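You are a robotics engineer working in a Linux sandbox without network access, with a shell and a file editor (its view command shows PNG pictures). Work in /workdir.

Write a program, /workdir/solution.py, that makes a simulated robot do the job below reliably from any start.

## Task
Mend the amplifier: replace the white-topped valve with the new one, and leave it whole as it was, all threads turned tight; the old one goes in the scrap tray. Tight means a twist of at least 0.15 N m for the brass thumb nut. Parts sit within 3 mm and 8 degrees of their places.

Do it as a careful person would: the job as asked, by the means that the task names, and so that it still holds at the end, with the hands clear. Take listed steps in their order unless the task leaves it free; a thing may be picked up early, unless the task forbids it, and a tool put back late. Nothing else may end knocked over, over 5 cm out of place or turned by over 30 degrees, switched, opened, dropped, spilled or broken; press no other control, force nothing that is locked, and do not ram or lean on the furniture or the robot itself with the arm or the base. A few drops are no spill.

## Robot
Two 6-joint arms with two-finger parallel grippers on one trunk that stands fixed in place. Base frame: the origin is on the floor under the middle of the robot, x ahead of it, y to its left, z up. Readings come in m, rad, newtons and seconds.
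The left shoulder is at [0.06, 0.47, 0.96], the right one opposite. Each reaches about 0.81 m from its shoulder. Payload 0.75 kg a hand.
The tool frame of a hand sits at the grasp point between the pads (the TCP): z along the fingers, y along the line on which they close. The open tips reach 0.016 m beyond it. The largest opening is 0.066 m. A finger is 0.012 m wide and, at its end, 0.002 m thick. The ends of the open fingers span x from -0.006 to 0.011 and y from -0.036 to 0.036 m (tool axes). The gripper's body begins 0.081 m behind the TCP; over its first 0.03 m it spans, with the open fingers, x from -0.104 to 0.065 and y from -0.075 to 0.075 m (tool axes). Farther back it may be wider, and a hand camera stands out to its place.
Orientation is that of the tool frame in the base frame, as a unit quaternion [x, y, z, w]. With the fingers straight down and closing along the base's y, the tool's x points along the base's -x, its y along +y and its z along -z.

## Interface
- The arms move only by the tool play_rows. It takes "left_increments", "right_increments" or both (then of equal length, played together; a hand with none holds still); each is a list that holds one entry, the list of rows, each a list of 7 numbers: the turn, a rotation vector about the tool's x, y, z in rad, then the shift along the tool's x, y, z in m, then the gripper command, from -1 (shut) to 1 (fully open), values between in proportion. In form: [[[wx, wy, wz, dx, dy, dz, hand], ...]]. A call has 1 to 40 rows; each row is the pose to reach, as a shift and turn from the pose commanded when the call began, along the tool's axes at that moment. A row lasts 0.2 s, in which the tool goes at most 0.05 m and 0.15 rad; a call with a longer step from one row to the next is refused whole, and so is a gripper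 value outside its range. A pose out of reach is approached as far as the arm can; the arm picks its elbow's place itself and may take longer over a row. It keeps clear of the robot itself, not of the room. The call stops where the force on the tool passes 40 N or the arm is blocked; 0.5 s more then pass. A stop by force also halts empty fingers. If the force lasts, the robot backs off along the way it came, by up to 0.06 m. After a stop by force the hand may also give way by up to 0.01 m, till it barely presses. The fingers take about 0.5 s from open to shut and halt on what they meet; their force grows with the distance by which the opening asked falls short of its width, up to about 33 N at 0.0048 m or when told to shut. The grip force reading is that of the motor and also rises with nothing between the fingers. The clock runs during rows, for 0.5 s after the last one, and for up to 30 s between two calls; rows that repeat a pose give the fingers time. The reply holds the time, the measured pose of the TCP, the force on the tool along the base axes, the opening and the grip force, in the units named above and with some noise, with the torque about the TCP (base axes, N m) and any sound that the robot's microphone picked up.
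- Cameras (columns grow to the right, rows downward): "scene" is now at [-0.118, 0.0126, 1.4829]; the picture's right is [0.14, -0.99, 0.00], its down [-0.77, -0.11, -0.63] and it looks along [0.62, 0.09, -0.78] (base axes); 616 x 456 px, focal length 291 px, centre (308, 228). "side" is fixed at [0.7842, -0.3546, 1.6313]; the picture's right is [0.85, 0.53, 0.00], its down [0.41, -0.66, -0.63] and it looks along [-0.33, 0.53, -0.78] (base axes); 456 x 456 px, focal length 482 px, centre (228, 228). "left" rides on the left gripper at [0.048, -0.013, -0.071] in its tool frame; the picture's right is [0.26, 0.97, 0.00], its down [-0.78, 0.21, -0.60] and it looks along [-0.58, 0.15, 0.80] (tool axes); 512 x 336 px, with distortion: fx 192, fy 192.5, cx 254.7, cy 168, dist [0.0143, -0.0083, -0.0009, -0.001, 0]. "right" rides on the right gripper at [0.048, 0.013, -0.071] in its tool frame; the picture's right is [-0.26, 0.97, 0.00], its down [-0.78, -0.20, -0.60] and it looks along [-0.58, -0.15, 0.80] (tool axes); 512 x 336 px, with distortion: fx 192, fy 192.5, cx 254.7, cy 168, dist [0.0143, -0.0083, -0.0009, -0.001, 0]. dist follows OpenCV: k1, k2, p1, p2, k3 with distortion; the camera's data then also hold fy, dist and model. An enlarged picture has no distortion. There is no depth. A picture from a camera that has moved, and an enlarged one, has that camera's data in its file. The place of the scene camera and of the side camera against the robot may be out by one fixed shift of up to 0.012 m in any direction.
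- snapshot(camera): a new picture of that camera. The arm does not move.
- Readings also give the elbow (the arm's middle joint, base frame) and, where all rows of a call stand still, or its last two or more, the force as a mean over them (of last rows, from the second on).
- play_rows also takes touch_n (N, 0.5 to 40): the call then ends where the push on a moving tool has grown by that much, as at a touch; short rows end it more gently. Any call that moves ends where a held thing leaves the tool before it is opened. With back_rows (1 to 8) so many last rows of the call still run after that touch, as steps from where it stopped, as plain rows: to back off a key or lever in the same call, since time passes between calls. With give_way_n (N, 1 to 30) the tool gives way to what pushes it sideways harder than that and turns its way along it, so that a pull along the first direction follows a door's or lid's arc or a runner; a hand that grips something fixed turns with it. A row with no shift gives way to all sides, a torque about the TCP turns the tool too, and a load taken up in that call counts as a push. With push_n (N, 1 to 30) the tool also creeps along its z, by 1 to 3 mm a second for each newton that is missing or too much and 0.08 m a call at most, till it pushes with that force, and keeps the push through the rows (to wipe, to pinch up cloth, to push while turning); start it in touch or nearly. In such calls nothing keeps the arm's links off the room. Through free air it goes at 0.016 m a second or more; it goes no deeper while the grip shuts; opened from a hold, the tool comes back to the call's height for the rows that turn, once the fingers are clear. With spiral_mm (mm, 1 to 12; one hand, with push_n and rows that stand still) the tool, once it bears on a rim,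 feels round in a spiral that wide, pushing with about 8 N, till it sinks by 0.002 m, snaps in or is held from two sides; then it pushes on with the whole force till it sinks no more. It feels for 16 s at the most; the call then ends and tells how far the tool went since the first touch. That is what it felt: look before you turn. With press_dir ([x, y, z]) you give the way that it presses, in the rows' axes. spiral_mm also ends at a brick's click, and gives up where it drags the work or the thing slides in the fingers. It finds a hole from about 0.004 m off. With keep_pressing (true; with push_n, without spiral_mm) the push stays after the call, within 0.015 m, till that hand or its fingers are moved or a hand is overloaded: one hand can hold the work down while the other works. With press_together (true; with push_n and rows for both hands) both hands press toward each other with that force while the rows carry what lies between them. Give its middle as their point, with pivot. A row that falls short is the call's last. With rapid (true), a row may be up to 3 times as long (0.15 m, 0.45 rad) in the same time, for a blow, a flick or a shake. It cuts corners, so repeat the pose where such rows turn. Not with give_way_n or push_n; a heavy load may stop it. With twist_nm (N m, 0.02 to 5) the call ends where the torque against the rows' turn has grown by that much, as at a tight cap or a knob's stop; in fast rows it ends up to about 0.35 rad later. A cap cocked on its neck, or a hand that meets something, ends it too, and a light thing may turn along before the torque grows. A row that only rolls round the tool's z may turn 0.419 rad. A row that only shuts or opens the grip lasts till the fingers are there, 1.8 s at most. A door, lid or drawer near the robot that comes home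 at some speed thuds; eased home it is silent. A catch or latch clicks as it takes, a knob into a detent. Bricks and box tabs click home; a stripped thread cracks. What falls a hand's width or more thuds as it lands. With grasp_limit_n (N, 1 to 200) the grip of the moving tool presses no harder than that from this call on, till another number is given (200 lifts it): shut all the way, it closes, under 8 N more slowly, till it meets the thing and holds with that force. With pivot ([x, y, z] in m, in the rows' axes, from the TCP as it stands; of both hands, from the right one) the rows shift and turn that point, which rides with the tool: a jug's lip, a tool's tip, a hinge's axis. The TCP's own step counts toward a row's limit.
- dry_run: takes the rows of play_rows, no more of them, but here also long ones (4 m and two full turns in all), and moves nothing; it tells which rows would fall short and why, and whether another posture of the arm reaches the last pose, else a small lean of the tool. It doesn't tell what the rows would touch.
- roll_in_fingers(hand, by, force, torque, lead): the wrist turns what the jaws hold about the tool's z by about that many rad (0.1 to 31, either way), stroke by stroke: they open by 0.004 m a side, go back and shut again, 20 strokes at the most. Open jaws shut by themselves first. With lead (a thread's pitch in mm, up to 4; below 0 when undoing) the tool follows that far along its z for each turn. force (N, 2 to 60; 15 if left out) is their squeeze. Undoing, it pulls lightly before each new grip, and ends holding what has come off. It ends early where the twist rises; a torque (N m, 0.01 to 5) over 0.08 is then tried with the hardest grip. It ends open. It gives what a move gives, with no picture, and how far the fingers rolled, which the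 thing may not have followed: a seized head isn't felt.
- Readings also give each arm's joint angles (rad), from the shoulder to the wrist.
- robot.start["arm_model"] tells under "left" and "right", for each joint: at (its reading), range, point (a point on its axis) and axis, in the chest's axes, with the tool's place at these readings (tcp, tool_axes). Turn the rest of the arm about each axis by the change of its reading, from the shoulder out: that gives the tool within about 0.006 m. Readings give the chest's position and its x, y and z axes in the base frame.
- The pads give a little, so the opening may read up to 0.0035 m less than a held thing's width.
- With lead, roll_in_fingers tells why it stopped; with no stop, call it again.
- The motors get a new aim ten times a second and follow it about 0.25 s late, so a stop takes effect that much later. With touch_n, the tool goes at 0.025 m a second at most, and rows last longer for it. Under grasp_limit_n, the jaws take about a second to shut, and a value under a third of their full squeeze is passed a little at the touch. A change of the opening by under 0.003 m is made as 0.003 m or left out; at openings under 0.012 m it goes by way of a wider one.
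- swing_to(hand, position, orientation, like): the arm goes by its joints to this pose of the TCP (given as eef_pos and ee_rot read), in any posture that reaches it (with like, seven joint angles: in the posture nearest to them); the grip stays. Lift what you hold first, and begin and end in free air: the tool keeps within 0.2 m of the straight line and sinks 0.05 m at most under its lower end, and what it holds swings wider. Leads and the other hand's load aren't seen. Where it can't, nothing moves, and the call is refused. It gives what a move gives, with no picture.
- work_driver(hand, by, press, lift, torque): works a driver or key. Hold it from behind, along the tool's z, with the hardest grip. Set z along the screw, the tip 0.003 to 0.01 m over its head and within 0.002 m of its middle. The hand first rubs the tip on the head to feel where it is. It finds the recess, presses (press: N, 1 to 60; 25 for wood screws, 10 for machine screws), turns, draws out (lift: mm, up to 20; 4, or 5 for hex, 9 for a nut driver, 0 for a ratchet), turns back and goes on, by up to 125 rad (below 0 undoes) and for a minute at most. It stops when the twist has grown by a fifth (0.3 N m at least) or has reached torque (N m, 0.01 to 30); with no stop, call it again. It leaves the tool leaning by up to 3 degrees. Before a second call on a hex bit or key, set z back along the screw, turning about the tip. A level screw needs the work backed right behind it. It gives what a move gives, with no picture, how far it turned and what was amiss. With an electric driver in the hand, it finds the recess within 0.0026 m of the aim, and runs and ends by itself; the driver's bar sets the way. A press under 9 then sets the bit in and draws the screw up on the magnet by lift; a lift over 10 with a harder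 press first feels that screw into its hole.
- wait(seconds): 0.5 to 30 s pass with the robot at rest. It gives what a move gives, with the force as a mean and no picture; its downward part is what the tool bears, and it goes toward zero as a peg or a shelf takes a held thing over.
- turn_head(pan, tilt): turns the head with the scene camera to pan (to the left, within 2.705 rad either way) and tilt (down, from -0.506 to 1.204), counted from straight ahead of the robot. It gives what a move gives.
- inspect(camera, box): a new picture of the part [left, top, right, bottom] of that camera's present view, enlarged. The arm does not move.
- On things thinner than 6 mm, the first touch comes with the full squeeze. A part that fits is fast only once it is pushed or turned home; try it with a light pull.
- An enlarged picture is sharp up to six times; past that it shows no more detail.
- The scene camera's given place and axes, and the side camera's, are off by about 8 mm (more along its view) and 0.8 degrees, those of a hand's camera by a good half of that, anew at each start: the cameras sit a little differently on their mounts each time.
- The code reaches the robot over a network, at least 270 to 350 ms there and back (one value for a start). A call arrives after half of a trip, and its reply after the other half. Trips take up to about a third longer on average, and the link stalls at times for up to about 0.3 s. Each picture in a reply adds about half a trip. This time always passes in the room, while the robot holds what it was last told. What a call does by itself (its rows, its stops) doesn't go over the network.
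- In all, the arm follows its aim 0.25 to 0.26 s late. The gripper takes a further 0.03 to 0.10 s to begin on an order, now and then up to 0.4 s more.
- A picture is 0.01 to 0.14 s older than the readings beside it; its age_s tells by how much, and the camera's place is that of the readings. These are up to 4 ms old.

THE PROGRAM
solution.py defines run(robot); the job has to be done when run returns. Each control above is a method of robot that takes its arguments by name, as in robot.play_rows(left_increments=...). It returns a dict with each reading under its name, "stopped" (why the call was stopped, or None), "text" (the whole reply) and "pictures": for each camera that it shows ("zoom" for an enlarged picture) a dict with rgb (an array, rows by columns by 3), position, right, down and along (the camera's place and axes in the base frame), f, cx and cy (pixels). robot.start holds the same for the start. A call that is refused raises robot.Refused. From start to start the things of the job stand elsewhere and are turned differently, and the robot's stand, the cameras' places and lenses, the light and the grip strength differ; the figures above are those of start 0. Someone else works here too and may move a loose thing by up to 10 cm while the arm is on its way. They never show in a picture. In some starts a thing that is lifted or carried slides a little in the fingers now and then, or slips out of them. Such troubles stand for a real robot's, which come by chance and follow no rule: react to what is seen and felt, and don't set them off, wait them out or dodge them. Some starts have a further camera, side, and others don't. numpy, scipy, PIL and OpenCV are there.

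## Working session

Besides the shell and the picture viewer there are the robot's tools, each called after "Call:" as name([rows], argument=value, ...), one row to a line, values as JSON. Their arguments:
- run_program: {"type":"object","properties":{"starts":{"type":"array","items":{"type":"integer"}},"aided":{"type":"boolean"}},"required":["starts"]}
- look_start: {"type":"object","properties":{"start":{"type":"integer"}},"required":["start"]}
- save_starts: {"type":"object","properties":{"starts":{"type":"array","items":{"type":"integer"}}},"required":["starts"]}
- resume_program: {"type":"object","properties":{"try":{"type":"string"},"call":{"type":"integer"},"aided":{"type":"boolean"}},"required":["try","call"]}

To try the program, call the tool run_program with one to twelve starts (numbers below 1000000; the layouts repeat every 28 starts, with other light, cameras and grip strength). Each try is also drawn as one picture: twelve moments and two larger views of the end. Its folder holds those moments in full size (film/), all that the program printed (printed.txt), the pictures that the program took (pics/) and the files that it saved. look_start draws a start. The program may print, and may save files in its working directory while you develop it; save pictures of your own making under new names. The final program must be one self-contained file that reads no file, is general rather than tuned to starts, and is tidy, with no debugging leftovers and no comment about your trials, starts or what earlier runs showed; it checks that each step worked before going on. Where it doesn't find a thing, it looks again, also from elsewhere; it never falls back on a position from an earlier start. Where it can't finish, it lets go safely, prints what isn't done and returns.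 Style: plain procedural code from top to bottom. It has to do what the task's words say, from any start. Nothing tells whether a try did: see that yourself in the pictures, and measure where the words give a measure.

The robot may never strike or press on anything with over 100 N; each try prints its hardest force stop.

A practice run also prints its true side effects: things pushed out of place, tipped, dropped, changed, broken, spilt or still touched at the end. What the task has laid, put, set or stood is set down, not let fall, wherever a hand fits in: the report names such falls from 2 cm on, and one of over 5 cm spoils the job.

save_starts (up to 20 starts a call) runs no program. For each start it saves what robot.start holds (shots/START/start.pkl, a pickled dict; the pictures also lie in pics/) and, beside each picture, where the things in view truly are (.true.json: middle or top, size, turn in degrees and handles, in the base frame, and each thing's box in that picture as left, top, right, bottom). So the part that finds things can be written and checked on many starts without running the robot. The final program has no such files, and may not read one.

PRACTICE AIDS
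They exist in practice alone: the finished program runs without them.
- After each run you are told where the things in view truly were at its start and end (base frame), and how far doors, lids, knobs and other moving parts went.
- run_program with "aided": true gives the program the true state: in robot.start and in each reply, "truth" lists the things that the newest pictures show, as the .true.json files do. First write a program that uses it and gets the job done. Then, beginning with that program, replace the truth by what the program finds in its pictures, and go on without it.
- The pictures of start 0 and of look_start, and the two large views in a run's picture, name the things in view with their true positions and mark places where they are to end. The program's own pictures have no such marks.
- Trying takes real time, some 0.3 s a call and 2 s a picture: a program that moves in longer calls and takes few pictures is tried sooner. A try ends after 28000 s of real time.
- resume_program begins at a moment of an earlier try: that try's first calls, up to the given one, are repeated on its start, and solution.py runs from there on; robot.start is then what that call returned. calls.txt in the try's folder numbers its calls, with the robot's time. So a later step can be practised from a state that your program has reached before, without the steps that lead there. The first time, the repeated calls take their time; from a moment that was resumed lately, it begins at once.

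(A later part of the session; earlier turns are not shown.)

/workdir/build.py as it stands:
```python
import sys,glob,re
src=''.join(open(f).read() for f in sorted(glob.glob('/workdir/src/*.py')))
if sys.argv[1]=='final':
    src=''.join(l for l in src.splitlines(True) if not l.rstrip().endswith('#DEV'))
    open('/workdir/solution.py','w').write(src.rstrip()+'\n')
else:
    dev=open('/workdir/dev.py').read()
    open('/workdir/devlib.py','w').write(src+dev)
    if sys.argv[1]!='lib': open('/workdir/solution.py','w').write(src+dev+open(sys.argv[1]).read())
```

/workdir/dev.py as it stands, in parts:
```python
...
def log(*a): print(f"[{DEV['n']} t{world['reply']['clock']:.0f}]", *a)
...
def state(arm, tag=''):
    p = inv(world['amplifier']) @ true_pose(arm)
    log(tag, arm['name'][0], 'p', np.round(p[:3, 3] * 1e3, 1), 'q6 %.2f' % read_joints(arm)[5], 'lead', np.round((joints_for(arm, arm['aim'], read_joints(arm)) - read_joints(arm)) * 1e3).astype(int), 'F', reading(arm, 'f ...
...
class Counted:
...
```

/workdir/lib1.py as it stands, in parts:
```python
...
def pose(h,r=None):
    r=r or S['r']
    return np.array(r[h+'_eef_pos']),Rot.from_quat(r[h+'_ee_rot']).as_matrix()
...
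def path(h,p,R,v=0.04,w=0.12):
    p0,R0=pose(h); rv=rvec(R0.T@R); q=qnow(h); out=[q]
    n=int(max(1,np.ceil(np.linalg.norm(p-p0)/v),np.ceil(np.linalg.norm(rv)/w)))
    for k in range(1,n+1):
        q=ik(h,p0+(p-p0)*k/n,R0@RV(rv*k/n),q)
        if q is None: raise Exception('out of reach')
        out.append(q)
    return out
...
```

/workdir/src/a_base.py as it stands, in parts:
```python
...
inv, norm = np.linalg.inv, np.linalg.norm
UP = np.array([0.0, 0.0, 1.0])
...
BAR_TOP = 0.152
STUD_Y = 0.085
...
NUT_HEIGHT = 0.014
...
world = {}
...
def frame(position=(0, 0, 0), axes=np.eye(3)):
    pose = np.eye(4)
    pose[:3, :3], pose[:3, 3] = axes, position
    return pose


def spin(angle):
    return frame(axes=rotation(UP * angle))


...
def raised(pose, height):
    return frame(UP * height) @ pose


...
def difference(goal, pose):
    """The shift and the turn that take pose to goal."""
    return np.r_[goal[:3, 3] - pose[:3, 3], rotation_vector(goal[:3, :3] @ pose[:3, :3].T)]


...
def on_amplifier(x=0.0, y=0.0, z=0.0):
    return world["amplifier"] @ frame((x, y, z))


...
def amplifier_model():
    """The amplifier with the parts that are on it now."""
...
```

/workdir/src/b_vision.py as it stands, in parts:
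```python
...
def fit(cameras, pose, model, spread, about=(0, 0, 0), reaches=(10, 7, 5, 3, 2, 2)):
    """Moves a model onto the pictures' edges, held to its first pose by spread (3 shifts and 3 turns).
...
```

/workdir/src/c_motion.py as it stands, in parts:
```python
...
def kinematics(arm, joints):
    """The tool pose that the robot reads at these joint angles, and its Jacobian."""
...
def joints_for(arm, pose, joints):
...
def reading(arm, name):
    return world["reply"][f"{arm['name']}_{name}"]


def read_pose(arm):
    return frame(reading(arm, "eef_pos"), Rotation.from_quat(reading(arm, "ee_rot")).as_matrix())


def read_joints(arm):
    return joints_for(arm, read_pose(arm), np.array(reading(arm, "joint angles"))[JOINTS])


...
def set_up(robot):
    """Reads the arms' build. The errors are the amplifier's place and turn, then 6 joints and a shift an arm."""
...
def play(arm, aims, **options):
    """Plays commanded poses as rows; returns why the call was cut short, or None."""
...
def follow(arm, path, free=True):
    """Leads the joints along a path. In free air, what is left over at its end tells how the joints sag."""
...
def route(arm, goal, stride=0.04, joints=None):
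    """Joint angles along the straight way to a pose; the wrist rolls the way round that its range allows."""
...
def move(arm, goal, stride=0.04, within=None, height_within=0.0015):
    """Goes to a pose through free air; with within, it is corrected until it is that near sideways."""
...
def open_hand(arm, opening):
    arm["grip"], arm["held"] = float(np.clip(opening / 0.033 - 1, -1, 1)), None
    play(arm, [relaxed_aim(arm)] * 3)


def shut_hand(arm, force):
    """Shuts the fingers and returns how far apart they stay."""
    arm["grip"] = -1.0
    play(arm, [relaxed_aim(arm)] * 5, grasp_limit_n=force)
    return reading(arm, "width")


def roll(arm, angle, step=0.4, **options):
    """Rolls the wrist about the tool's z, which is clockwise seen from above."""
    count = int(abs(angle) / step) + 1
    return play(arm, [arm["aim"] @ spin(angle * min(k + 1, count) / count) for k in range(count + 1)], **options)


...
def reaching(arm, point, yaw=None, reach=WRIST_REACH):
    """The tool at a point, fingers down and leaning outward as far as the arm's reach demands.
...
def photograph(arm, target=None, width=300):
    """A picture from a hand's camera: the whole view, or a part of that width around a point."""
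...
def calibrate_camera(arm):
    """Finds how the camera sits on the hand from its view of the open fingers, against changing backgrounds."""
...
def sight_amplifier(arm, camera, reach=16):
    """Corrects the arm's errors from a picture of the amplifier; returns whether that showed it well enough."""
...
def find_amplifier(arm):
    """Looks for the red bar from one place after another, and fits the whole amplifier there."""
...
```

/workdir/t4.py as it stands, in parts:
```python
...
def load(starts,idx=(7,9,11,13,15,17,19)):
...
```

```bash
cd /workdir && sed -i "s/^def log(\*a): print(\(.*\), \*a)$/def log(*a): print(\1, *a, file=open('log.txt', 'a'))/" dev.py && grep -n "def log" dev.py; grep -v tighten runs/018_start9/printed.txt | grep -v '\] $' | cut -c1-230; echo; grep -v tighten runs/018_start3/printed.txt | grep -v '\] $' | tail -18| cut -c1-230
```

```text
7:def log(*a): print(f"[{DEV['n']} t{world['reply']['clock']:.0f}]", *a, file=open('log.txt', 'a'))
[3 t6] fingers left 0.8288316832857732 [ 4.8778  0.6705 -7.3414] [ 0.2249  0.3953 -0.1241]
[5 t8] fingers left 0.9305987951970766 [ 4.8859  0.6854 -7.3778] [ 0.24    0.4537 -0.0933]
[7 t10] fingers left 1.0 [ 4.8942  0.6846 -7.3957] [ 0.267   0.48   -0.0832]
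[8 t10] fingers right 0.9780817428701875 [ 0.5995 -3.2026 -2.7646] [ 0.0446  0.3072 -0.0968]
[10 t15] candidate 0.66 [0.4425 0.0945 0.932 ]
[10 t15] candidate 0.4 [0.4425 0.0795 0.932 ]
[10 t15] surprise [0. 0. 0.] [-1.91  3.03 -0.  ]
[10 t15] [0.4311 0.0885 0.7783] 0.5086758358364136
[12 t19] amp 0.98
[12 t19] surprise [ 1.2  0.9 -0.1] [-0.31  0.21  0.08]
[14 t21] amp 0.95
[14 t21] surprise [ 0.3 -0.  -0.1] [-0.03  0.14  0.01]
[14 t21] [0.4308 0.0881 0.7786] 0.3519921388625732 [-0.0269  0.003  -0.0035  0.0685  0.0092  0.0004 -0.0003  0.0016  0.    ]
[16 t24] move 0 [ 0.2 -0.1 -0.3  0.2  0.6  0.9]
[16 t24] CHECKPOINT atnut
[20 t32] loosen l p [ -0.1  85.4 171.2] q6 -2.83 lead [  7 -22  -9  -5   1  11] F [4.0, -1.6, -0.3] T [0.17, 0.35, -0.13] w 0.0222 23.7
[21 t33] loosen l p [ -0.1  85.4 171.2] q6 -2.82 lead [  8 -22  -9  -7   1  14] F [4.4, -1.6, 0.3] T [0.17, 0.33, -0.13] w 0.0222 23.2
[22 t34] loosen l p [ -0.   85.4 171.2] q6 -2.80 lead [  8 -23  -8  -7   0  18] F [5.5, -2.1, 1.3] T [0.15, 0.35, -0.1] w 0.0222 22.5
[23 t35] loosen l p [ -0.   85.4 171.2] q6 -2.78 lead [  7 -22  -9  -6   1  12] F [4.3, -2.4, 1.3] T [0.15, 0.37, -0.09] w 0.0222 22.5
[24 t37] loosen l p [ -0.   85.4 171.2] q6 -2.75 lead [  8 -21 -11  -6   4  10] F [3.0, -0.3, -0.9] T [-0.04, 0.11, -0.08] w 0.0222 22.7
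[25 t38] loosen l p [ -0.   85.4 171.1] q6 -2.73 lead [  7 -22  -9  -5   2  11] F [-0.6, 1.9, 0.1] T [-0.26, -0.12, -0.14] w 0.0222 22.2
[27 t42] stroke 0 l p [  0.2  85.3 171.8] q6 2.84 lead [  8 -22  -7  -6   0  14] F [-2.7, 4.3, 0.8] T [-0.05, -0.21, -0.08] w 0.0222 23.1
[27 t42]     [('brass ', [0.43, 0.175, 0.94], -125.0, 0), ('brass ', [0.43, 0.005, 0.939], -90.0, 0)]
[32 t54] stroke 1 l p [  0.8  84.  173.9] q6 2.84 lead [  6 -22  -5  -9  -2  11] F [-6.7, 6.2, -2.5] T [-0.11, -0.2, -0.09] w 0.0224 21.4
[32 t54]     [('brass ', [0.43, 0.175, 0.941], -167.0, 0), ('brass ', [0.43, 0.005, 0.939], -90.0, 0)]
[37 t65] stroke 2 l p [  1.   83.1 176.3] q6 2.84 lead [  3 -22  -7  -4  -4  11] F [-2.3, 3.2, 0.0] T [0.21, 0.25, -0.05] w 0.0222 21.7
[37 t65]     [('brass ', [0.43, 0.175, 0.942], 144.0, 0), ('brass ', [0.43, 0.005, 0.939], -90.0, 0)]
[42 t77] stroke 3 l p [  1.   83.  177.1] q6 2.84 lead [  5 -23  -8  -7  -2  14] F [-3.2, 4.2, 0.0] T [0.03, -0.05, -0.09] w 0.0224 22.3
[42 t77]     [('brass ', [0.43, 0.175, 0.942], 99.0, 0), ('brass ', [0.43, 0.005, 0.939], -90.0, 0)]
[47 t89] stroke 4 l p [  1.   83.5 178.3] q6 2.84 lead [  6 -21  -9  -8  -2  10] F [-3.0, 5.4, 0.6] T [-0.08, 0.01, -0.06] w 0.0224 21.8
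[47 t89]     [('brass ', [0.43, 0.175, 0.943], 55.0, 0), ('brass ', [0.43, 0.005, 0.939], -90.0, 0)]
[48 t91] pull 0.002901516387096792
[53 t102] stroke 5 l p [  0.7  83.4 182.4] q6 2.84 lead [  6 -24  -4  -7  -2  10] F [2.5, -1.1, 0.3] T [0.16, 0.28, -0.06] w 0.0224 21.2
[53 t102]     [('brass ', [0.43, 0.175, 0.944], 9.0, 0), ('brass ', [0.43, 0.005, 0.939], -90.0, 0)]
[54 t105] SAID left stopped in row 3 (left hand): the held thing left the tool; the commanded pose is now the measured one :: stopped in row 3 (left hand): the held thing left the tool; the commanded pose is now the measured one
[54 t105] pull 0.008982596257032127
[54 t105] CHECKPOINT off
[55 t105] off l p [  0.6  81.6 191.4] q6 2.84 lead [0 0 0 0 0 0] F [6.0, -5.0, 3.3] T [0.11, 0.25, 0.04] w 0.0 23.1
[55 t105]     [('brass ', [0.43, 0.175, 0.944], 10.0, 0), ('brass ', [0.43, 0.005, 0.939], -90.0, 0)]
[66 t123] move 5 [-0.6  1.  -5.6  5.7  4.3 -1.4]
[67 t123] hover l p [  0.6  84.  187.1] q6 2.84 lead [-4 66 18 -5  4  0] F [-5.5, 3.0, 26.5] T [-0.15, 0.31, 0.07] w 0.0 22.5
[67 t123]     [('brass ', [0.43, 0.175, 0.944], 10.0, 0), ('brass ', [0.43, 0.005, 0.939], -90.0, 0)]
[68 t125] SAID left stopped in row 4 (left hand): the force on the tool passed its limit at 46 N (the readings are from after the stop); the commanded pose is now the measured one :: stops so far: 1, the hardest at 46 N | stopped 
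[68 t125] down -9.234491061915762e-05
[69 t125] down l p [  0.5  84.  187.2] q6 2.84 lead [0 0 0 0 0 0] F [5.7, -5.4, 7.3] T [0.13, 0.12, 0.03] w 0.0 22.3
[69 t125]     [('brass ', [0.43, 0.175, 0.944], 10.0, 0), ('brass ', [0.43, 0.005, 0.939], -90.0, 0)]
[71 t131] on 0 l p [  0.7  84.3 187.9] q6 -2.85 lead [ 0  1  1  2 -1 -2] F [-4.6, 2.4, -1.7] T [-0.1, -0.26, 0.0] w 0.0 22.6
[71 t131]     [('brass ', [0.43, 0.175, 0.944], -12.0, 0), ('brass ', [0.43, 0.005, 0.939], -90.0, 0)]
[72 t133] pull -0.0007183050878779573
[76 t142] SAID left stopped in row 3 (left hand): the torque grew by the amount asked; the commanded pose is now the measured one :: stops so far: 1, the hardest at 46 N | stopped in row 3 (left hand): the torque grew by the amoun
[77 t142] on 1 l p [ -5.5  89.5 167.6] q6 2.62 lead [0 0 0 0 0 0] F [-3.0, 5.7, -3.4] T [-0.12, 0.22, -0.77] w 0.0306 23.4
[77 t142]     [('brass ', [0.43, 0.175, 0.944], 62.0, 0), ('brass ', [0.43, 0.005, 0.939], -90.0, 0)]
[77 t142] CHECKPOINT snug
[103 t174] end l p [ -0.3  94.6 168.4] q6 1.98 lead [  14    1    2    4    2 -109] F [1.1, 4.0, -1.0] T [0.27, 0.62, 0.95] w 0.0293 24.6
[103 t174]     [('brass ', [0.43, 0.174, 0.944], 42.0, 0), ('brass ', [0.43, 0.004, 0.939], -90.0, 0)]

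[59 t111] off l p [ -0.8  86.2 203.6] q6 -0.82 lead [ -1 -21 -12  -2   6   4] F [-0.6, 0.4, -7.8] T [-0.23, -0.18, -0.01] w 0.0 25.3
[59 t111]     [('brass ', [0.33, 0.175, 0.944], 86.0, 0), ('brass ', [0.33, 0.005, 0.939], -90.0, 0)]
[70 t130] move 5 [-0.6  0.4 -5.3  7.8  5.4 -0.5]
[71 t130] hover l p [  0.6  84.6 186.8] q6 2.84 lead [-1 69 22 -1 -1  5] F [-1.8, 3.9, 32.7] T [-0.16, 0.1, 0.03] w 0.0 24.4
[71 t130]     [('brass ', [0.33, 0.175, 0.944], 86.0, 0), ('brass ', [0.33, 0.005, 0.939], -90.0, 0)]
[72 t132] SAID left stopped in row 3 (left hand): the force on the tool passed its limit at 45 N (the readings are from after the stop); the commanded pose is now the measured one :: stops so far: 1, the hardest at 45 N | stopped 
[72 t132] down 6.165111394174083e-06
[73 t132] down l p [  0.4  84.5 186.8] q6 2.84 lead [0 0 0 0 0 0] F [-0.2, -1.6, 2.6] T [-0.04, -0.08, -0.04] w 0.0 24.3
[73 t132]     [('brass ', [0.33, 0.175, 0.944], 86.0, 0), ('brass ', [0.33, 0.005, 0.939], -90.0, 0)]
[75 t137] on 0 l p [  0.8  84.6 187.3] q6 -2.85 lead [-1 -1  3  3 -3 -4] F [-2.1, 1.4, -1.5] T [-0.2, -0.21, 0.0] w 0.0 24.0
[75 t137]     [('brass ', [0.33, 0.175, 0.944], 54.0, 0), ('brass ', [0.33, 0.005, 0.939], -90.0, 0)]
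[76 t139] pull -0.0004895756296134923
[80 t148] SAID left stopped in row 3 (left hand): the torque grew by the amount asked; the commanded pose is now the measured one :: stops so far: 1, the hardest at 45 N | stopped in row 3 (left hand): the torque grew by the amoun
[81 t148] on 1 l p [ -1.1  87.4 167.8] q6 2.59 lead [0 0 0 0 0 0] F [-2.2, 1.7, 4.1] T [-0.29, -0.22, -0.06] w 0.0211 23.0
[81 t148]     [('brass ', [0.33, 0.175, 0.945], -98.0, 0), ('brass ', [0.33, 0.005, 0.939], -90.0, 0)]
[81 t148] CHECKPOINT snug
[107 t179] end l p [ -0.   87.8 168.1] q6 1.87 lead [  1   0   2   3   0 -31] F [-4.5, 6.4, -3.1] T [-0.3, -0.12, 0.04] w 0.0208 21.6
[107 t179]     [('brass ', [0.33, 0.176, 0.945], -140.0, 0), ('brass ', [0.33, 0.005, 0.939], -90.0, 0)]
```

```bash
cd /workdir && cat > e2.py <<'E'
def run(robot):
    robot = Counted(robot); set_up(robot); L, R = world['left'], world['right']; rec=[]
    def note(tag):
        q=read_joints(L); rec.append((tag,world['reply']['clock'],q,joints_for(L,L['aim'],q)-q,read_pose(L)[:3,3],reading(L,'force')))
    move(R, reaching(R, (0.3, -0.3, 1.08), 0))
    for P in ((0.33,0.27,1.0),(0.42,0.17,1.0),(0.42,0.03,1.0)):
        T=reaching(L,P); move(L,T); note('arrive')
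        for dz in (.03,0,.01,0,.005,0,.003,.006,.009,.006,.003,0):
            move(L,raised(T,dz)); note(f'dz{dz}')
        for lead in (-0.005,-0.015,-0.025,-0.035):
            move(L,raised(T,.01)); move(L,T); q=read_joints(L)
            play(L,[kinematics(L,q+np.array([0,lead,-.004,0,0,0]))[0]]*2); note(f'lead{lead}')
            play(L,[L['aim']]*25); note(' rows')
            roll(L,2.4); roll(L,-2.4); note(' roll')
    pickle.dump(rec,open('rec.pkl','wb'))
E
python3 build.py e2.py
```

```text
(no output)
```

Call:
run_program(starts=[3,9,14])

```text
start 3: the program ran to its end; ended at 222 s after 112 calls; force stops 0; side effects: none; picture: runs/019_start3/film.png
truly, at the start (base frame, m): retainer bar middle [0.33, 0.09, 0.928], turned -90.0 degrees; valve middle [0.33, 0.122, 0.882], turned -90.0 degrees; valve middle [0.503, -0.137, 0.795], turned 13.0 degrees; brass thumb nut middle [0.33, 0.175, 0.939], turned -90.0 degrees; brass thumb nut middle [0.33, 0.005, 0.939], turned -90.0 degrees; white-topped valve middle [0.33, 0.058, 0.882], turned -90.0 degrees; scrap top [0.341, -0.164, 0.796], turned 88.0 degrees; scrap tray middle [0.341, -0.164, 0.807], turned 88.0 degrees; amplifier chassis middle [0.364, 0.09, 0.865], turned -90.0 degrees; service work board middle [0.36, 0.08, 0.793], turned -90.0 degrees; cavity cover middle [0.653, 0.14, 0.932], turned -90.0 degrees; yellow guitar plug middle [0.559, -0.175, 0.787], turned 64.0 degrees; lithium cell middle [0.55, -0.28, 0.819], turned -10.0 degrees
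truly, at the end (base frame, m): retainer bar middle [0.33, 0.09, 0.928], turned -90.0 degrees; valve middle [0.33, 0.122, 0.882], turned -90.0 degrees; valve middle [0.503, -0.137, 0.795], turned 13.0 degrees; brass thumb nut middle [0.33, 0.175, 0.939], turned -90.0 degrees; brass thumb nut middle [0.33, 0.005, 0.939], turned -90.0 degrees; white-topped valve middle [0.33, 0.058, 0.882], turned -90.0 degrees; scrap top [0.341, -0.164, 0.796], turned 88.0 degrees; amplifier chassis middle [0.364, 0.09, 0.865], turned -90.0 degrees; service work board middle [0.36, 0.08, 0.793], turned -90.0 degrees; cavity cover middle [0.653, 0.14, 0.932], turned -90.0 degrees; scrap tray middle [0.341, -0.164, 0.807], turned 88.0 degrees; job sheet middle [0.35, -0.415, 0.781], its own corners [[0.266, -0.382, 0.78], [0.291, -0.484, 0.781], [0.434, -0.448, 0.78], [0.409, -0.346, 0.78]], 100% lying open; yellow guitar plug middle [0.559, -0.175, 0.787], turned 64.0 degrees; lithium cell middle [0.55, -0.28, 0.819], turned -10.0 degrees; lithium cell middle [0.55, -0.34, 0.819], turned 30.0 degrees; mixing cup middle [0.52, -0.45, 0.808], turned -90.0 degrees

start 9: the program ran to its end; ended at 221 s after 112 calls; force stops 0; side effects: none; picture: runs/019_start9/film.png
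truly, at the start (base frame, m): retainer bar middle [0.43, 0.09, 0.928], turned -90.0 degrees; valve middle [0.43, 0.122, 0.882], turned -90.0 degrees; valve middle [0.605, -0.098, 0.795], turned 37.0 degrees; brass thumb nut middle [0.43, 0.175, 0.939], turned -90.0 degrees; brass thumb nut middle [0.43, 0.005, 0.939], turned -90.0 degrees; white-topped valve middle [0.43, 0.058, 0.882], turned -90.0 degrees; scrap top [0.461, -0.183, 0.796], turned -42.0 degrees; amplifier leaflet middle [0.485, 0.58, 0.913], turned -90.0 degrees; scrap tray middle [0.461, -0.183, 0.807], turned -42.0 degrees; amplifier chassis middle [0.464, 0.09, 0.865], turned -90.0 degrees; service work board middle [0.46, 0.08, 0.793], turned -90.0 degrees; wax tin middle [0.45, 1.01, 0.788], turned -90.0 degrees; cross-head screwdriver middle [0.675, 0.792, 0.79], turned -97.0 degrees
truly, at the end (base frame, m): retainer bar middle [0.43, 0.09, 0.928], turned -90.0 degrees; valve middle [0.43, 0.122, 0.882], turned -90.0 degrees; valve middle [0.605, -0.098, 0.795], turned 37.0 degrees; brass thumb nut middle [0.43, 0.175, 0.939], turned -90.0 degrees; brass thumb nut middle [0.43, 0.005, 0.939], turned -90.0 degrees; white-topped valve middle [0.43, 0.058, 0.882], turned -90.0 degrees; scrap top [0.461, -0.183, 0.796], turned -42.0 degrees; amplifier chassis middle [0.464, 0.09, 0.865], turned -90.0 degrees; service work board middle [0.46, 0.08, 0.793], turned -90.0 degrees; scrap tray middle [0.461, -0.183, 0.807], turned -42.0 degrees; cavity cover middle [0.753, 0.14, 0.932], turned -90.0 degrees; job sheet middle [0.45, -0.415, 0.781], its own corners [[0.365, -0.382, 0.78], [0.391, -0.484, 0.781], [0.534, -0.448, 0.78], [0.509, -0.346, 0.78]], 100% lying open; yellow guitar plug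 middle [0.659, -0.175, 0.787], turned 62.0 degrees; lithium cell middle [0.65, -0.28, 0.819], turned -10.0 degrees; lithium cell middle [0.65, -0.34, 0.819], turned 30.0 degrees

start 14: the program ran to its end; ended at 224 s after 112 calls; force stops 0; side effects: none; picture: runs/019_start14/film.png
truly, at the start (base frame, m): retainer bar middle [0.43, 0.09, 0.928], turned -90.0 degrees; valve middle [0.43, 0.122, 0.882], turned -90.0 degrees; valve middle [0.503, -0.16, 0.807], turned 165.0 degrees; brass thumb nut middle [0.43, 0.175, 0.939], turned -90.0 degrees; brass thumb nut middle [0.43, 0.005, 0.939], turned -90.0 degrees; white-topped valve middle [0.43, 0.058, 0.882], turned -90.0 degrees; scrap top [0.4, -0.12, 0.796], turned -90.0 degrees; scrap tray middle [0.4, -0.12, 0.807], turned -90.0 degrees; amplifier chassis middle [0.464, 0.09, 0.865], turned -90.0 degrees; service work board middle [0.46, 0.08, 0.793], turned -90.0 degrees
truly, at the end (base frame, m): retainer bar middle [0.43, 0.09, 0.928], turned -90.0 degrees; valve middle [0.43, 0.122, 0.882], turned -90.0 degrees; valve middle [0.503, -0.16, 0.807], turned 165.0 degrees; brass thumb nut middle [0.43, 0.175, 0.939], turned -90.0 degrees; brass thumb nut middle [0.43, 0.005, 0.939], turned -90.0 degrees; white-topped valve middle [0.43, 0.058, 0.882], turned -90.0 degrees; scrap top [0.4, -0.12, 0.796], turned -90.0 degrees; amplifier chassis middle [0.464, 0.09, 0.865], turned -90.0 degrees; service work board middle [0.46, 0.08, 0.793], turned -90.0 degrees; scrap tray middle [0.4, -0.12, 0.807], turned -90.0 degrees; cavity cover middle [0.753, 0.14, 0.932], turned -90.0 degrees; job sheet middle [0.45, -0.415, 0.781], its own corners [[0.365, -0.382, 0.78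], [0.391, -0.484, 0.781], [0.534, -0.448, 0.78], [0.509, -0.346, 0.78]], 100% lying open; yellow guitar plug middle [0.659, -0.175, 0.787], turned 62.0 degrees; lithium cell middle [0.65, -0.28, 0.819], turned -10.0 degrees; lithium cell middle [0.65, -0.34, 0.819], turned 30.0 degrees
```

```bash
cd /workdir && python3 - <<'E'
import pickle,numpy as np
R=[pickle.load(open(f'runs/019_start{s}/rec.pkl','rb')) for s in(3,9,14)]
for rows in zip(*R):
    print('%-11s'%rows[0][0],' | '.join('z%6.1f sh%4d el%4d Fz%5.1f'%((r[4][2]-1)*1e3,r[3][1]*1e3,r[3][2]*1e3,r[5][2]) for r in rows))
E
```

```text
arrive      z  -1.1 sh -37 el  -2 Fz  3.3 | z   1.3 sh   0 el -11 Fz -2.7 | z   4.8 sh -25 el   3 Fz  1.9
dz0.03      z  29.0 sh -37 el -16 Fz -7.5 | z  29.8 sh -33 el -11 Fz -6.5 | z  28.6 sh -29 el -12 Fz -7.3
dz0         z   0.5 sh  -4 el  -2 Fz  6.5 | z  -0.4 sh  -1 el  -1 Fz  4.6 | z  -1.9 sh  -5 el   2 Fz  5.7
dz0.01      z   9.3 sh -38 el -14 Fz -8.6 | z  10.7 sh -32 el -11 Fz -6.9 | z   8.2 sh -35 el -15 Fz -7.8
dz0         z   0.5 sh  -5 el  -3 Fz  6.0 | z  -0.3 sh   1 el  -3 Fz  5.4 | z   0.5 sh  -4 el   1 Fz  5.7
dz0.005     z   4.3 sh -13 el -18 Fz -6.2 | z   6.5 sh  -7 el -10 Fz -4.1 | z   4.5 sh -39 el -10 Fz -7.6
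dz0         z   0.5 sh  -2 el  -6 Fz  6.6 | z  -0.9 sh  -2 el   1 Fz  4.9 | z  -2.6 sh -31 el  -6 Fz  3.4
dz0.003     z   2.9 sh  -8 el -20 Fz -4.5 | z   1.5 sh -33 el -15 Fz -6.2 | z   3.1 sh -32 el -16 Fz -7.0
dz0.006     z   5.9 sh -11 el -18 Fz -6.0 | z   6.5 sh -32 el -14 Fz -6.8 | z   8.0 sh -34 el -15 Fz -8.4
dz0.009     z   9.6 sh -35 el -13 Fz -8.0 | z   8.5 sh -25 el -16 Fz -5.4 | z   8.4 sh -10 el -13 Fz -5.7
dz0.006     z   7.0 sh -33 el   0 Fz  3.2 | z   7.8 sh   0 el   2 Fz  5.4 | z   7.0 sh -35 el   0 Fz  3.8
dz0.003     z   2.5 sh  -3 el  -3 Fz  5.8 | z   3.0 sh  -1 el   3 Fz  5.2 | z   3.3 sh  -4 el  -1 Fz  5.5
dz0         z  -0.8 sh  -6 el  -1 Fz  2.9 | z   1.2 sh  -8 el   6 Fz  3.7 | z   0.8 sh  -5 el   2 Fz  5.2
lead-0.005  z  -0.1 sh  -6 el  -4 Fz  1.5 | z  -1.4 sh  -5 el  -4 Fz  2.8 | z   1.2 sh  -4 el  -5 Fz  1.1
 rows       z  -1.0 sh  -7 el  -6 Fz  1.6 | z  -2.4 sh  -7 el  -5 Fz  2.1 | z   0.6 sh  -5 el  -6 Fz  1.0
 roll       z  -1.8 sh  -8 el  -7 Fz  0.5 | z  -2.6 sh  -7 el  -5 Fz -1.3 | z  -0.6 sh -10 el  -5 Fz  1.4
lead-0.015  z   0.6 sh -14 el  -5 Fz  0.8 | z   1.1 sh -15 el  -4 Fz -2.1 | z  -1.8 sh -13 el  -6 Fz  1.5
 rows       z   0.1 sh -15 el  -6 Fz  0.6 | z   1.9 sh -14 el  -2 Fz -1.7 | z  -2.3 sh -15 el  -6 Fz  0.0
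 roll       z   0.2 sh -15 el  -5 Fz -2.9 | z   2.0 sh -14 el  -2 Fz  0.9 | z  -2.6 sh -14 el  -8 Fz  2.1
lead-0.025  z   1.4 sh -25 el  -4 Fz  1.4 | z   0.0 sh -23 el  -5 Fz  0.2 | z  -0.9 sh -26 el  -3 Fz  2.9
 rows       z   1.7 sh -24 el  -4 Fz -0.1 | z   0.1 sh -23 el  -5 Fz  0.0 | z  -1.3 sh -25 el  -6 Fz  1.8
 roll       z   1.6 sh -24 el  -5 Fz -1.4 | z   0.6 sh -22 el  -5 Fz -0.2 | z  -0.9 sh -23 el  -6 Fz -1.6
lead-0.035  z   0.7 sh -37 el  -4 Fz -2.1 | z   0.7 sh -35 el  -3 Fz  0.0 | z   0.2 sh -32 el  -4 Fz  0.9
 rows       z   1.4 sh -34 el  -5 Fz -1.7 | z   2.6 sh -28 el  -5 Fz -1.2 | z   0.7 sh -29 el  -5 Fz -1.8
 roll       z   1.9 sh -31 el  -6 Fz -3.4 | z   3.2 sh -27 el  -4 Fz -5.0 | z   1.0 sh -27 el  -7 Fz -2.4
arrive      z  -3.5 sh  -2 el -30 Fz -6.0 | z  -1.8 sh  -3 el -15 Fz -3.9 | z  -0.6 sh  -7 el -12 Fz -5.3
dz0.03      z  27.4 sh  -4 el -25 Fz -7.1 | z  32.5 sh -41 el   0 Fz -6.0 | z  28.2 sh -43 el -16 Fz -5.3
dz0         z   0.8 sh -42 el  -8 Fz  4.1 | z  -2.4 sh -43 el   4 Fz  2.9 | z   0.5 sh -36 el -10 Fz  3.4
dz0.01      z  11.5 sh -44 el -16 Fz -6.3 | z  10.7 sh -46 el   0 Fz -6.1 | z   6.9 sh   2 el -35 Fz -5.4
dz0         z   4.2 sh -32 el   7 Fz  4.9 | z  -1.1 sh -47 el   9 Fz  3.1 | z   0.1 sh  -2 el  -9 Fz  5.7
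dz0.005     z   5.4 sh -32 el  -8 Fz -6.8 | z   4.7 sh -45 el  -9 Fz -6.4 | z   5.9 sh -43 el -17 Fz -6.8
dz0         z   0.6 sh -31 el   4 Fz  4.5 | z  -0.7 sh  -3 el   0 Fz  4.1 | z   0.7 sh -41 el  -7 Fz  4.5
dz0.003     z   3.7 sh -31 el  -6 Fz -6.5 | z   3.2 sh  -2 el -14 Fz -4.4 | z   1.1 sh  -2 el -26 Fz -5.7
dz0.006     z   5.7 sh -30 el  -9 Fz -7.7 | z   7.5 sh -11 el  -9 Fz -4.2 | z   6.4 sh -13 el -21 Fz -5.8
dz0.009     z   6.3 sh -30 el -17 Fz -6.7 | z   8.7 sh -13 el  -9 Fz -5.6 | z   8.8 sh -45 el -18 Fz -7.1
dz0.006     z   6.8 sh -30 el -12 Fz -4.9 | z   4.7 sh -13 el   0 Fz  4.5 | z   5.9 sh -42 el -10 Fz  4.5
dz0.003     z   4.4 sh -28 el  -1 Fz  5.3 | z   1.3 sh -14 el  -2 Fz  4.7 | z   1.8 sh  -5 el  -9 Fz  4.6
dz0         z  -3.1 sh  -8 el  -5 Fz  3.7 | z   1.3 sh -14 el   2 Fz -3.4 | z   1.9 sh -43 el  -5 Fz  4.0
lead-0.005  z   0.0 sh  -7 el  -5 Fz -1.3 | z  -0.8 sh  -5 el  -4 Fz -0.8 | z  -0.5 sh -14 el  -6 Fz -5.2
 rows       z  -0.6 sh -12 el   0 Fz  0.2 | z  -1.1 sh  -7 el  -2 Fz -0.4 | z  -0.1 sh -16 el  -1 Fz -2.1
 roll       z  -1.9 sh -10 el  -7 Fz  3.1 | z  -1.9 sh  -8 el  -2 Fz -3.8 | z  -0.4 sh -16 el  -2 Fz  2.4
lead-0.015  z   0.7 sh -15 el  -2 Fz  4.9 | z   0.5 sh -14 el  -5 Fz -3.4 | z  -3.2 sh -18 el   0 Fz -0.3
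 rows       z  -1.1 sh -16 el  -7 Fz  4.2 | z   0.5 sh -17 el  -1 Fz -0.6 | z  -3.3 sh -19 el   0 Fz  0.2
 roll       z  -1.5 sh -16 el  -8 Fz  4.0 | z   0.5 sh -16 el  -1 Fz -0.8 | z  -4.9 sh -17 el  -8 Fz  3.0
lead-0.025  z  -1.1 sh -24 el  -9 Fz  4.3 | z   0.8 sh -25 el  -3 Fz -4.0 | z  -5.7 sh -26 el -18 Fz  4.0
 rows       z  -1.8 sh -23 el -13 Fz  2.8 | z   2.2 sh -25 el   0 Fz -3.0 | z  -5.8 sh -24 el -22 Fz  3.0
 roll       z  -1.3 sh -24 el -10 Fz -1.9 | z   2.2 sh -24 el   0 Fz  3.2 | z  -2.6 sh -24 el -11 Fz -0.8
lead-0.035  z   2.6 sh -34 el  -4 Fz -0.1 | z  -0.2 sh -34 el  -4 Fz -1.9 | z  -0.6 sh -33 el -10 Fz  3.4
 rows       z   2.9 sh -33 el  -5 Fz -0.2 | z   0.8 sh -34 el  -2 Fz -2.6 | z  -0.6 sh -31 el -14 Fz  1.2
 roll       z   3.1 sh -33 el  -6 Fz -1.8 | z   1.6 sh -31 el  -3 Fz  1.2 | z   1.0 sh -31 el  -9 Fz -2.3
arrive      z  -4.3 sh  -5 el -27 Fz -4.5 | z  -1.1 sh  -4 el  -8 Fz -4.1 | z  -5.8 sh   1 el -46 Fz -2.0
dz0.03      z  26.7 sh  -2 el -36 Fz -9.9 | z  26.9 sh  -1 el -18 Fz -8.0 | z  29.2 sh   2 el -40 Fz -9.0
dz0         z   1.8 sh -53 el  -1 Fz  6.1 | z  -0.7 sh -48 el   0 Fz  4.2 | z   3.2 sh -40 el -19 Fz  4.9
dz0.01      z  11.7 sh -50 el -18 Fz -7.3 | z  10.8 sh  -2 el -14 Fz -6.2 | z   7.3 sh  -5 el -27 Fz -7.9
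dz0         z   2.6 sh -50 el   3 Fz  6.1 | z   0.2 sh -47 el   1 Fz  3.7 | z   1.4 sh -56 el   4 Fz  6.1
dz0.005     z   0.5 sh -12 el -16 Fz -8.0 | z   5.5 sh -35 el -13 Fz -5.5 | z   4.5 sh -53 el  -7 Fz -2.3
dz0         z   0.6 sh -55 el   1 Fz  5.0 | z  -1.8 sh -35 el  -4 Fz  2.6 | z  -1.7 sh -39 el -11 Fz  5.3
dz0.003     z   3.0 sh -45 el -11 Fz -8.3 | z   7.1 sh -36 el  -2 Fz -2.5 | z  -1.7 sh  -4 el -45 Fz -2.3
dz0.006     z   4.9 sh -43 el -17 Fz -6.5 | z   4.1 sh -33 el  -4 Fz  4.6 | z  10.4 sh   0 el -37 Fz -7.6
dz0.009     z   8.4 sh -10 el -19 Fz -6.7 | z   9.1 sh  -8 el  -4 Fz -6.9 | z   9.2 sh  -7 el -27 Fz -7.6
dz0.006     z   7.9 sh -22 el   4 Fz  6.1 | z   5.6 sh -58 el  17 Fz  4.3 | z  10.7 sh -45 el  -9 Fz  6.8
dz0.003     z   1.0 sh -54 el  -2 Fz  6.3 | z   3.8 sh -46 el  -5 Fz  4.4 | z   1.4 sh  -2 el -16 Fz  5.5
dz0         z  -2.1 sh -43 el  -6 Fz -6.4 | z   1.4 sh  -2 el -14 Fz -5.3 | z  -1.9 sh -15 el -18 Fz  2.6
lead-0.005  z  -5.3 sh -14 el  -6 Fz -4.8 | z  -0.3 sh  -5 el  -6 Fz -1.3 | z  -0.8 sh  -8 el -10 Fz  1.0
 rows       z  -5.4 sh -17 el  -1 Fz -2.1 | z  -1.0 sh  -6 el  -8 Fz -0.9 | z  -2.0 sh  -9 el -12 Fz  0.7
 roll       z  -6.0 sh -17 el  -4 Fz  5.4 | z  -1.9 sh -10 el  -3 Fz  4.3 | z  -4.4 sh -16 el  -6 Fz -6.8
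lead-0.015  z   1.8 sh -17 el -11 Fz  5.3 | z   1.2 sh -12 el  -8 Fz -5.6 | z   0.1 sh -14 el  -4 Fz  5.4
 rows       z   0.4 sh -16 el -16 Fz  2.4 | z   2.1 sh -13 el  -3 Fz -2.7 | z  -1.0 sh -14 el  -7 Fz  0.6
 roll       z   1.8 sh -18 el  -8 Fz  2.0 | z   3.5 sh -13 el   0 Fz  3.7 | z  -2.1 sh -16 el  -7 Fz -0.5
lead-0.025  z   0.4 sh -23 el -12 Fz -0.8 | z   1.8 sh -22 el -10 Fz -4.2 | z   0.3 sh -22 el -12 Fz  5.4
 rows       z   0.6 sh -24 el  -9 Fz -0.4 | z   2.6 sh -23 el  -5 Fz -1.9 | z  -0.8 sh -23 el -14 Fz  1.8
 roll       z   0.8 sh -23 el  -9 Fz -2.8 | z   3.2 sh -22 el  -5 Fz -3.0 | z  -0.8 sh -23 el -13 Fz -3.1
lead-0.035  z   2.0 sh -33 el  -6 Fz  3.6 | z   0.0 sh -35 el   3 Fz -5.9 | z  -1.1 sh -35 el  -6 Fz  5.7
 rows       z   1.8 sh -33 el  -7 Fz  1.4 | z   1.6 sh -36 el   8 Fz -4.9 | z  -1.3 sh -32 el -12 Fz  2.4
 roll       z   1.4 sh -33 el  -7 Fz -7.2 | z   1.4 sh -33 el   3 Fz -0.5 | z  -1.1 sh -29 el -16 Fz -2.9
```

```bash
cd /workdir && cat > e3.py <<'E'
def nut_grip(arm, side, lift=0.0):
    top = on_amplifier(0, side * STUD_Y, BAR_TOP + NUT_HEIGHT + lift)[:3, 3]
    tool = reaching(arm, top + 0.005 * UP)
    return frame(top - 0.0055 * UP - 0.010 * tool[:3, 2], tool[:3, :3])
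def sync(arm, pose):
    r=world['reply']=world['robot'].swing_to(hand=arm['name'],position=pose[:3,3].tolist(),orientation=Rotation.from_matrix(pose[:3,:3]).as_quat().tolist(),like=reading(arm,'joint angles'))
    arm['aim']=pose
def where(L,tag):
    c=photograph(L, on_amplifier(0, 0.06, BAR_TOP)[:3, 3]); A,q=fit([c],world['amplifier'],amplifier_model(),[.01]*3+[.06]*3,(0,.085,.17))
    state(L,tag); log('      seen',np.round((inv(A)@c['tool'])[:3,3]*1e3,1),np.round(np.degrees(difference(A,world['amplifier'])[3:]),2),'%.2f'%q)
def run(robot):
    robot = Counted(robot); set_up(robot); L, R = world['left'], world['right']; rec=[]
    def note(tag):
        q=read_joints(L); J=kinematics(L,q)[1]; rec.append((tag,q,joints_for(L,L['aim'],q)-q,J.T@np.r_[reading(L,'force'),reading(L,'torque')],read_pose(L)))
    sync(R, reaching(R, (0.3, -0.3, 1.08), 0)); sync(L, reaching(L, (0.36, 0.12, 1.11), 0))
    calibrate_camera(L); find_amplifier(L)
    side = 1
    for h in (0.07, 0.03):
        g = nut_grip(L, side); move(L, reaching(L, g[:3, 3] + h * UP))
        sight_amplifier(L, photograph(L, on_amplifier(0, side * 0.06, BAR_TOP)[:3, 3]))
    open_hand(L, 0.036)
    move(L, nut_grip(L, side), 0.01, 0.0007); where(L,'open')
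    for i in range(3):
        shut_hand(L,25); where(L,'shut'); open_hand(L,.036); where(L,'open')
    shut_hand(L,25); a=L['aim']
    for d in (.005,.010,.015,.020,.025,.0,-.01,-.02,0):
        play(L,[raised(a,d)]*3); where(L,f'pull {d}')
    open_hand(L,.05); move(L,raised(nut_grip(L,side),.06)); rng=np.random.default_rng(1)
    for i in range(70):
        r=rng.uniform(.25,.62); an=rng.uniform(-1.0,-.5); P=L['shoulder']+[r*np.cos(an),r*np.sin(an),rng.uniform(.02,.1)]
        if i%2: P=last+rng.uniform(-.02,.02,3)
        last=P; q0=read_joints(L); path=route(L,reaching(L,P)@spin(rng.uniform(-.3,.3))); follow(L,path); note(path[-1]-path[-2])
    pickle.dump(rec,open('rec.pkl','wb'))
E
python3 build.py e3.py
```

```text
(no output)
```

Call:
run_program(starts=[3,9,14])

```text
start 3: the program ran to its end; ended at 185 s after 120 calls; force stops 1, the hardest at 40 N; side effects: none; picture: runs/020_start3/film.png
truly, at the start (base frame, m): retainer bar middle [0.33, 0.09, 0.928], turned -90.0 degrees; valve middle [0.33, 0.122, 0.882], turned -90.0 degrees; valve middle [0.503, -0.137, 0.795], turned 13.0 degrees; brass thumb nut middle [0.33, 0.175, 0.939], turned -90.0 degrees; brass thumb nut middle [0.33, 0.005, 0.939], turned -90.0 degrees; white-topped valve middle [0.33, 0.058, 0.882], turned -90.0 degrees; scrap top [0.341, -0.164, 0.796], turned 88.0 degrees; scrap tray middle [0.341, -0.164, 0.807], turned 88.0 degrees; amplifier chassis middle [0.364, 0.09, 0.865], turned -90.0 degrees; service work board middle [0.36, 0.08, 0.793], turned -90.0 degrees; cavity cover middle [0.653, 0.14, 0.932], turned -90.0 degrees; yellow guitar plug middle [0.559, -0.175, 0.787], turned 64.0 degrees; lithium cell middle [0.55, -0.28, 0.819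], turned -10.0 degrees
truly, at the end (base frame, m): retainer bar middle [0.328, 0.087, 0.928], turned -89.0 degrees; valve middle [0.328, 0.119, 0.882], turned -89.0 degrees; valve middle [0.503, -0.137, 0.795], turned 13.0 degrees; brass thumb nut middle [0.326, 0.172, 0.939], turned -89.0 degrees; brass thumb nut middle [0.33, 0.002, 0.939], turned -88.0 degrees; white-topped valve middle [0.329, 0.055, 0.882], turned -89.0 degrees; scrap top [0.341, -0.164, 0.796], turned 88.0 degrees; amplifier chassis middle [0.362, 0.088, 0.865], turned -89.0 degrees; service work board middle [0.36, 0.08, 0.793], turned -90.0 degrees; cavity cover middle [0.653, 0.14, 0.932], turned -90.0 degrees; scrap tray middle [0.341, -0.164, 0.807], turned 88.0 degrees; job sheet middle [0.35, -0.415, 0.781], its own corners [[0.266, -0.382, 0.78], [0.291, -0.484, 0.781], [0.434, -0.448, 0.78], [0.409, -0.346, 0.78]], 100% lying open; lithium cell middle [0.55, -0.28, 0.819], turned -10.0 degrees; lithium cell middle [0.55, -0.34, 0.819], turned 30.0 degrees; truss rod wrench middle [0.551, 0.429, 0.8], turned -8.0 degrees; mixing cup middle [0.52, -0.45, 0.808], turned -90.0 degrees
truly, parts that move: case carrying handle turns from 0 (shut) to 90 (open) degrees: 0 at the start, 0 to 0 on the way, 0 at the end

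start 9: the program ran to its end; ended at 189 s after 124 calls; force stops 0; side effects: none; picture: runs/020_start9/film.png
truly, at the start (base frame, m): retainer bar middle [0.43, 0.09, 0.928], turned -90.0 degrees; valve middle [0.43, 0.122, 0.882], turned -90.0 degrees; valve middle [0.605, -0.098, 0.795], turned 37.0 degrees; brass thumb nut middle [0.43, 0.175, 0.939], turned -90.0 degrees; brass thumb nut middle [0.43, 0.005, 0.939], turned -90.0 degrees; white-topped valve middle [0.43, 0.058, 0.882], turned -90.0 degrees; scrap top [0.461, -0.183, 0.796], turned -42.0 degrees; amplifier leaflet middle [0.485, 0.58, 0.913], turned -90.0 degrees; scrap tray middle [0.461, -0.183, 0.807], turned -42.0 degrees; amplifier chassis middle [0.464, 0.09, 0.865], turned -90.0 degrees; service work board middle [0.46, 0.08, 0.793], turned -90.0 degrees; wax tin middle [0.45, 1.01, 0.788], turned -90.0 degrees; cross-head screwdriver middle [0.675, 0.792, 0.79], turned -97.0 degrees
truly, at the end (base frame, m): retainer bar middle [0.43, 0.09, 0.928], turned -90.0 degrees; valve middle [0.43, 0.122, 0.882], turned -90.0 degrees; valve middle [0.605, -0.098, 0.795], turned 37.0 degrees; brass thumb nut middle [0.43, 0.175, 0.939], turned -90.0 degrees; brass thumb nut middle [0.43, 0.005, 0.939], turned -90.0 degrees; white-topped valve middle [0.43, 0.058, 0.882], turned -90.0 degrees; scrap top [0.461, -0.183, 0.796], turned -42.0 degrees; amplifier chassis middle [0.464, 0.09, 0.865], turned -90.0 degrees; service work board middle [0.46, 0.08, 0.793], turned -90.0 degrees; scrap tray middle [0.461, -0.183, 0.807], turned -42.0 degrees; job sheet middle [0.45, -0.415, 0.781], its own corners [[0.365, -0.382, 0.78], [0.391, -0.484, 0.781], [0.534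, -0.448, 0.78], [0.509, -0.346, 0.78]], 100% lying open; cavity cover middle [0.753, 0.14, 0.932], turned -90.0 degrees; truss rod wrench middle [0.651, 0.429, 0.8], turned -8.0 degrees; lithium cell middle [0.65, -0.28, 0.819], turned -10.0 degrees; lithium cell middle [0.65, -0.34, 0.819], turned 30.0 degrees; dusting cloth middle [0.699, 0.442, 0.842], its own corners [[0.657, 0.438, 0.81], [0.704, 0.392, 0.838], [0.76, 0.46, 0.845], [0.702, 0.422, 0.843]], 66% lying open

start 14: the program ran to its end; ended at 185 s after 118 calls; force stops 0; side effects: none; picture: runs/020_start14/film.png
truly, at the start (base frame, m): retainer bar middle [0.43, 0.09, 0.928], turned -90.0 degrees; valve middle [0.43, 0.122, 0.882], turned -90.0 degrees; valve middle [0.503, -0.16, 0.807], turned 165.0 degrees; brass thumb nut middle [0.43, 0.175, 0.939], turned -90.0 degrees; brass thumb nut middle [0.43, 0.005, 0.939], turned -90.0 degrees; white-topped valve middle [0.43, 0.058, 0.882], turned -90.0 degrees; scrap top [0.4, -0.12, 0.796], turned -90.0 degrees; scrap tray middle [0.4, -0.12, 0.807], turned -90.0 degrees; amplifier chassis middle [0.464, 0.09, 0.865], turned -90.0 degrees; service work board middle [0.46, 0.08, 0.793], turned -90.0 degrees
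truly, at the end (base frame, m): retainer bar middle [0.43, 0.09, 0.928], turned -90.0 degrees; valve middle [0.43, 0.122, 0.882], turned -90.0 degrees; valve middle [0.503, -0.159, 0.807], turned 89.0 degrees; brass thumb nut middle [0.43, 0.175, 0.939], turned -91.0 degrees; brass thumb nut middle [0.43, 0.005, 0.939], turned -90.0 degrees; white-topped valve middle [0.43, 0.058, 0.882], turned -90.0 degrees; scrap top [0.4, -0.12, 0.796], turned -90.0 degrees; amplifier chassis middle [0.464, 0.09, 0.865], turned -90.0 degrees; service work board middle [0.46, 0.08, 0.793], turned -90.0 degrees; scrap tray middle [0.4, -0.12, 0.807], turned -90.0 degrees; job sheet middle [0.45, -0.415, 0.781], its own corners [[0.365, -0.382, 0.78], [0.391, -0.484, 0.781], [0.534, -0.448, 0.78], [0.509, -0.346, 0.78]], 100% lying open; cavity cover middle [0.753, 0.14, 0.932], turned -90.0 degrees; truss rod wrench middle [0.651, 0.429, 0.8], turned -8.0 degrees; lithium cell middle [0.65, -0.28, 0.819], turned -10.0 degrees; lithium cell middle [0.65, -0.34, 0.819], turned 30.0 degrees; dusting cloth middle [0.699, 0.442, 0.842], its own corners [[0.657, 0.438, 0.81], [0.704, 0.392, 0.838], [0.76, 0.46, 0.845], [0.702, 0.422, 0.843]], 66% lying open
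```

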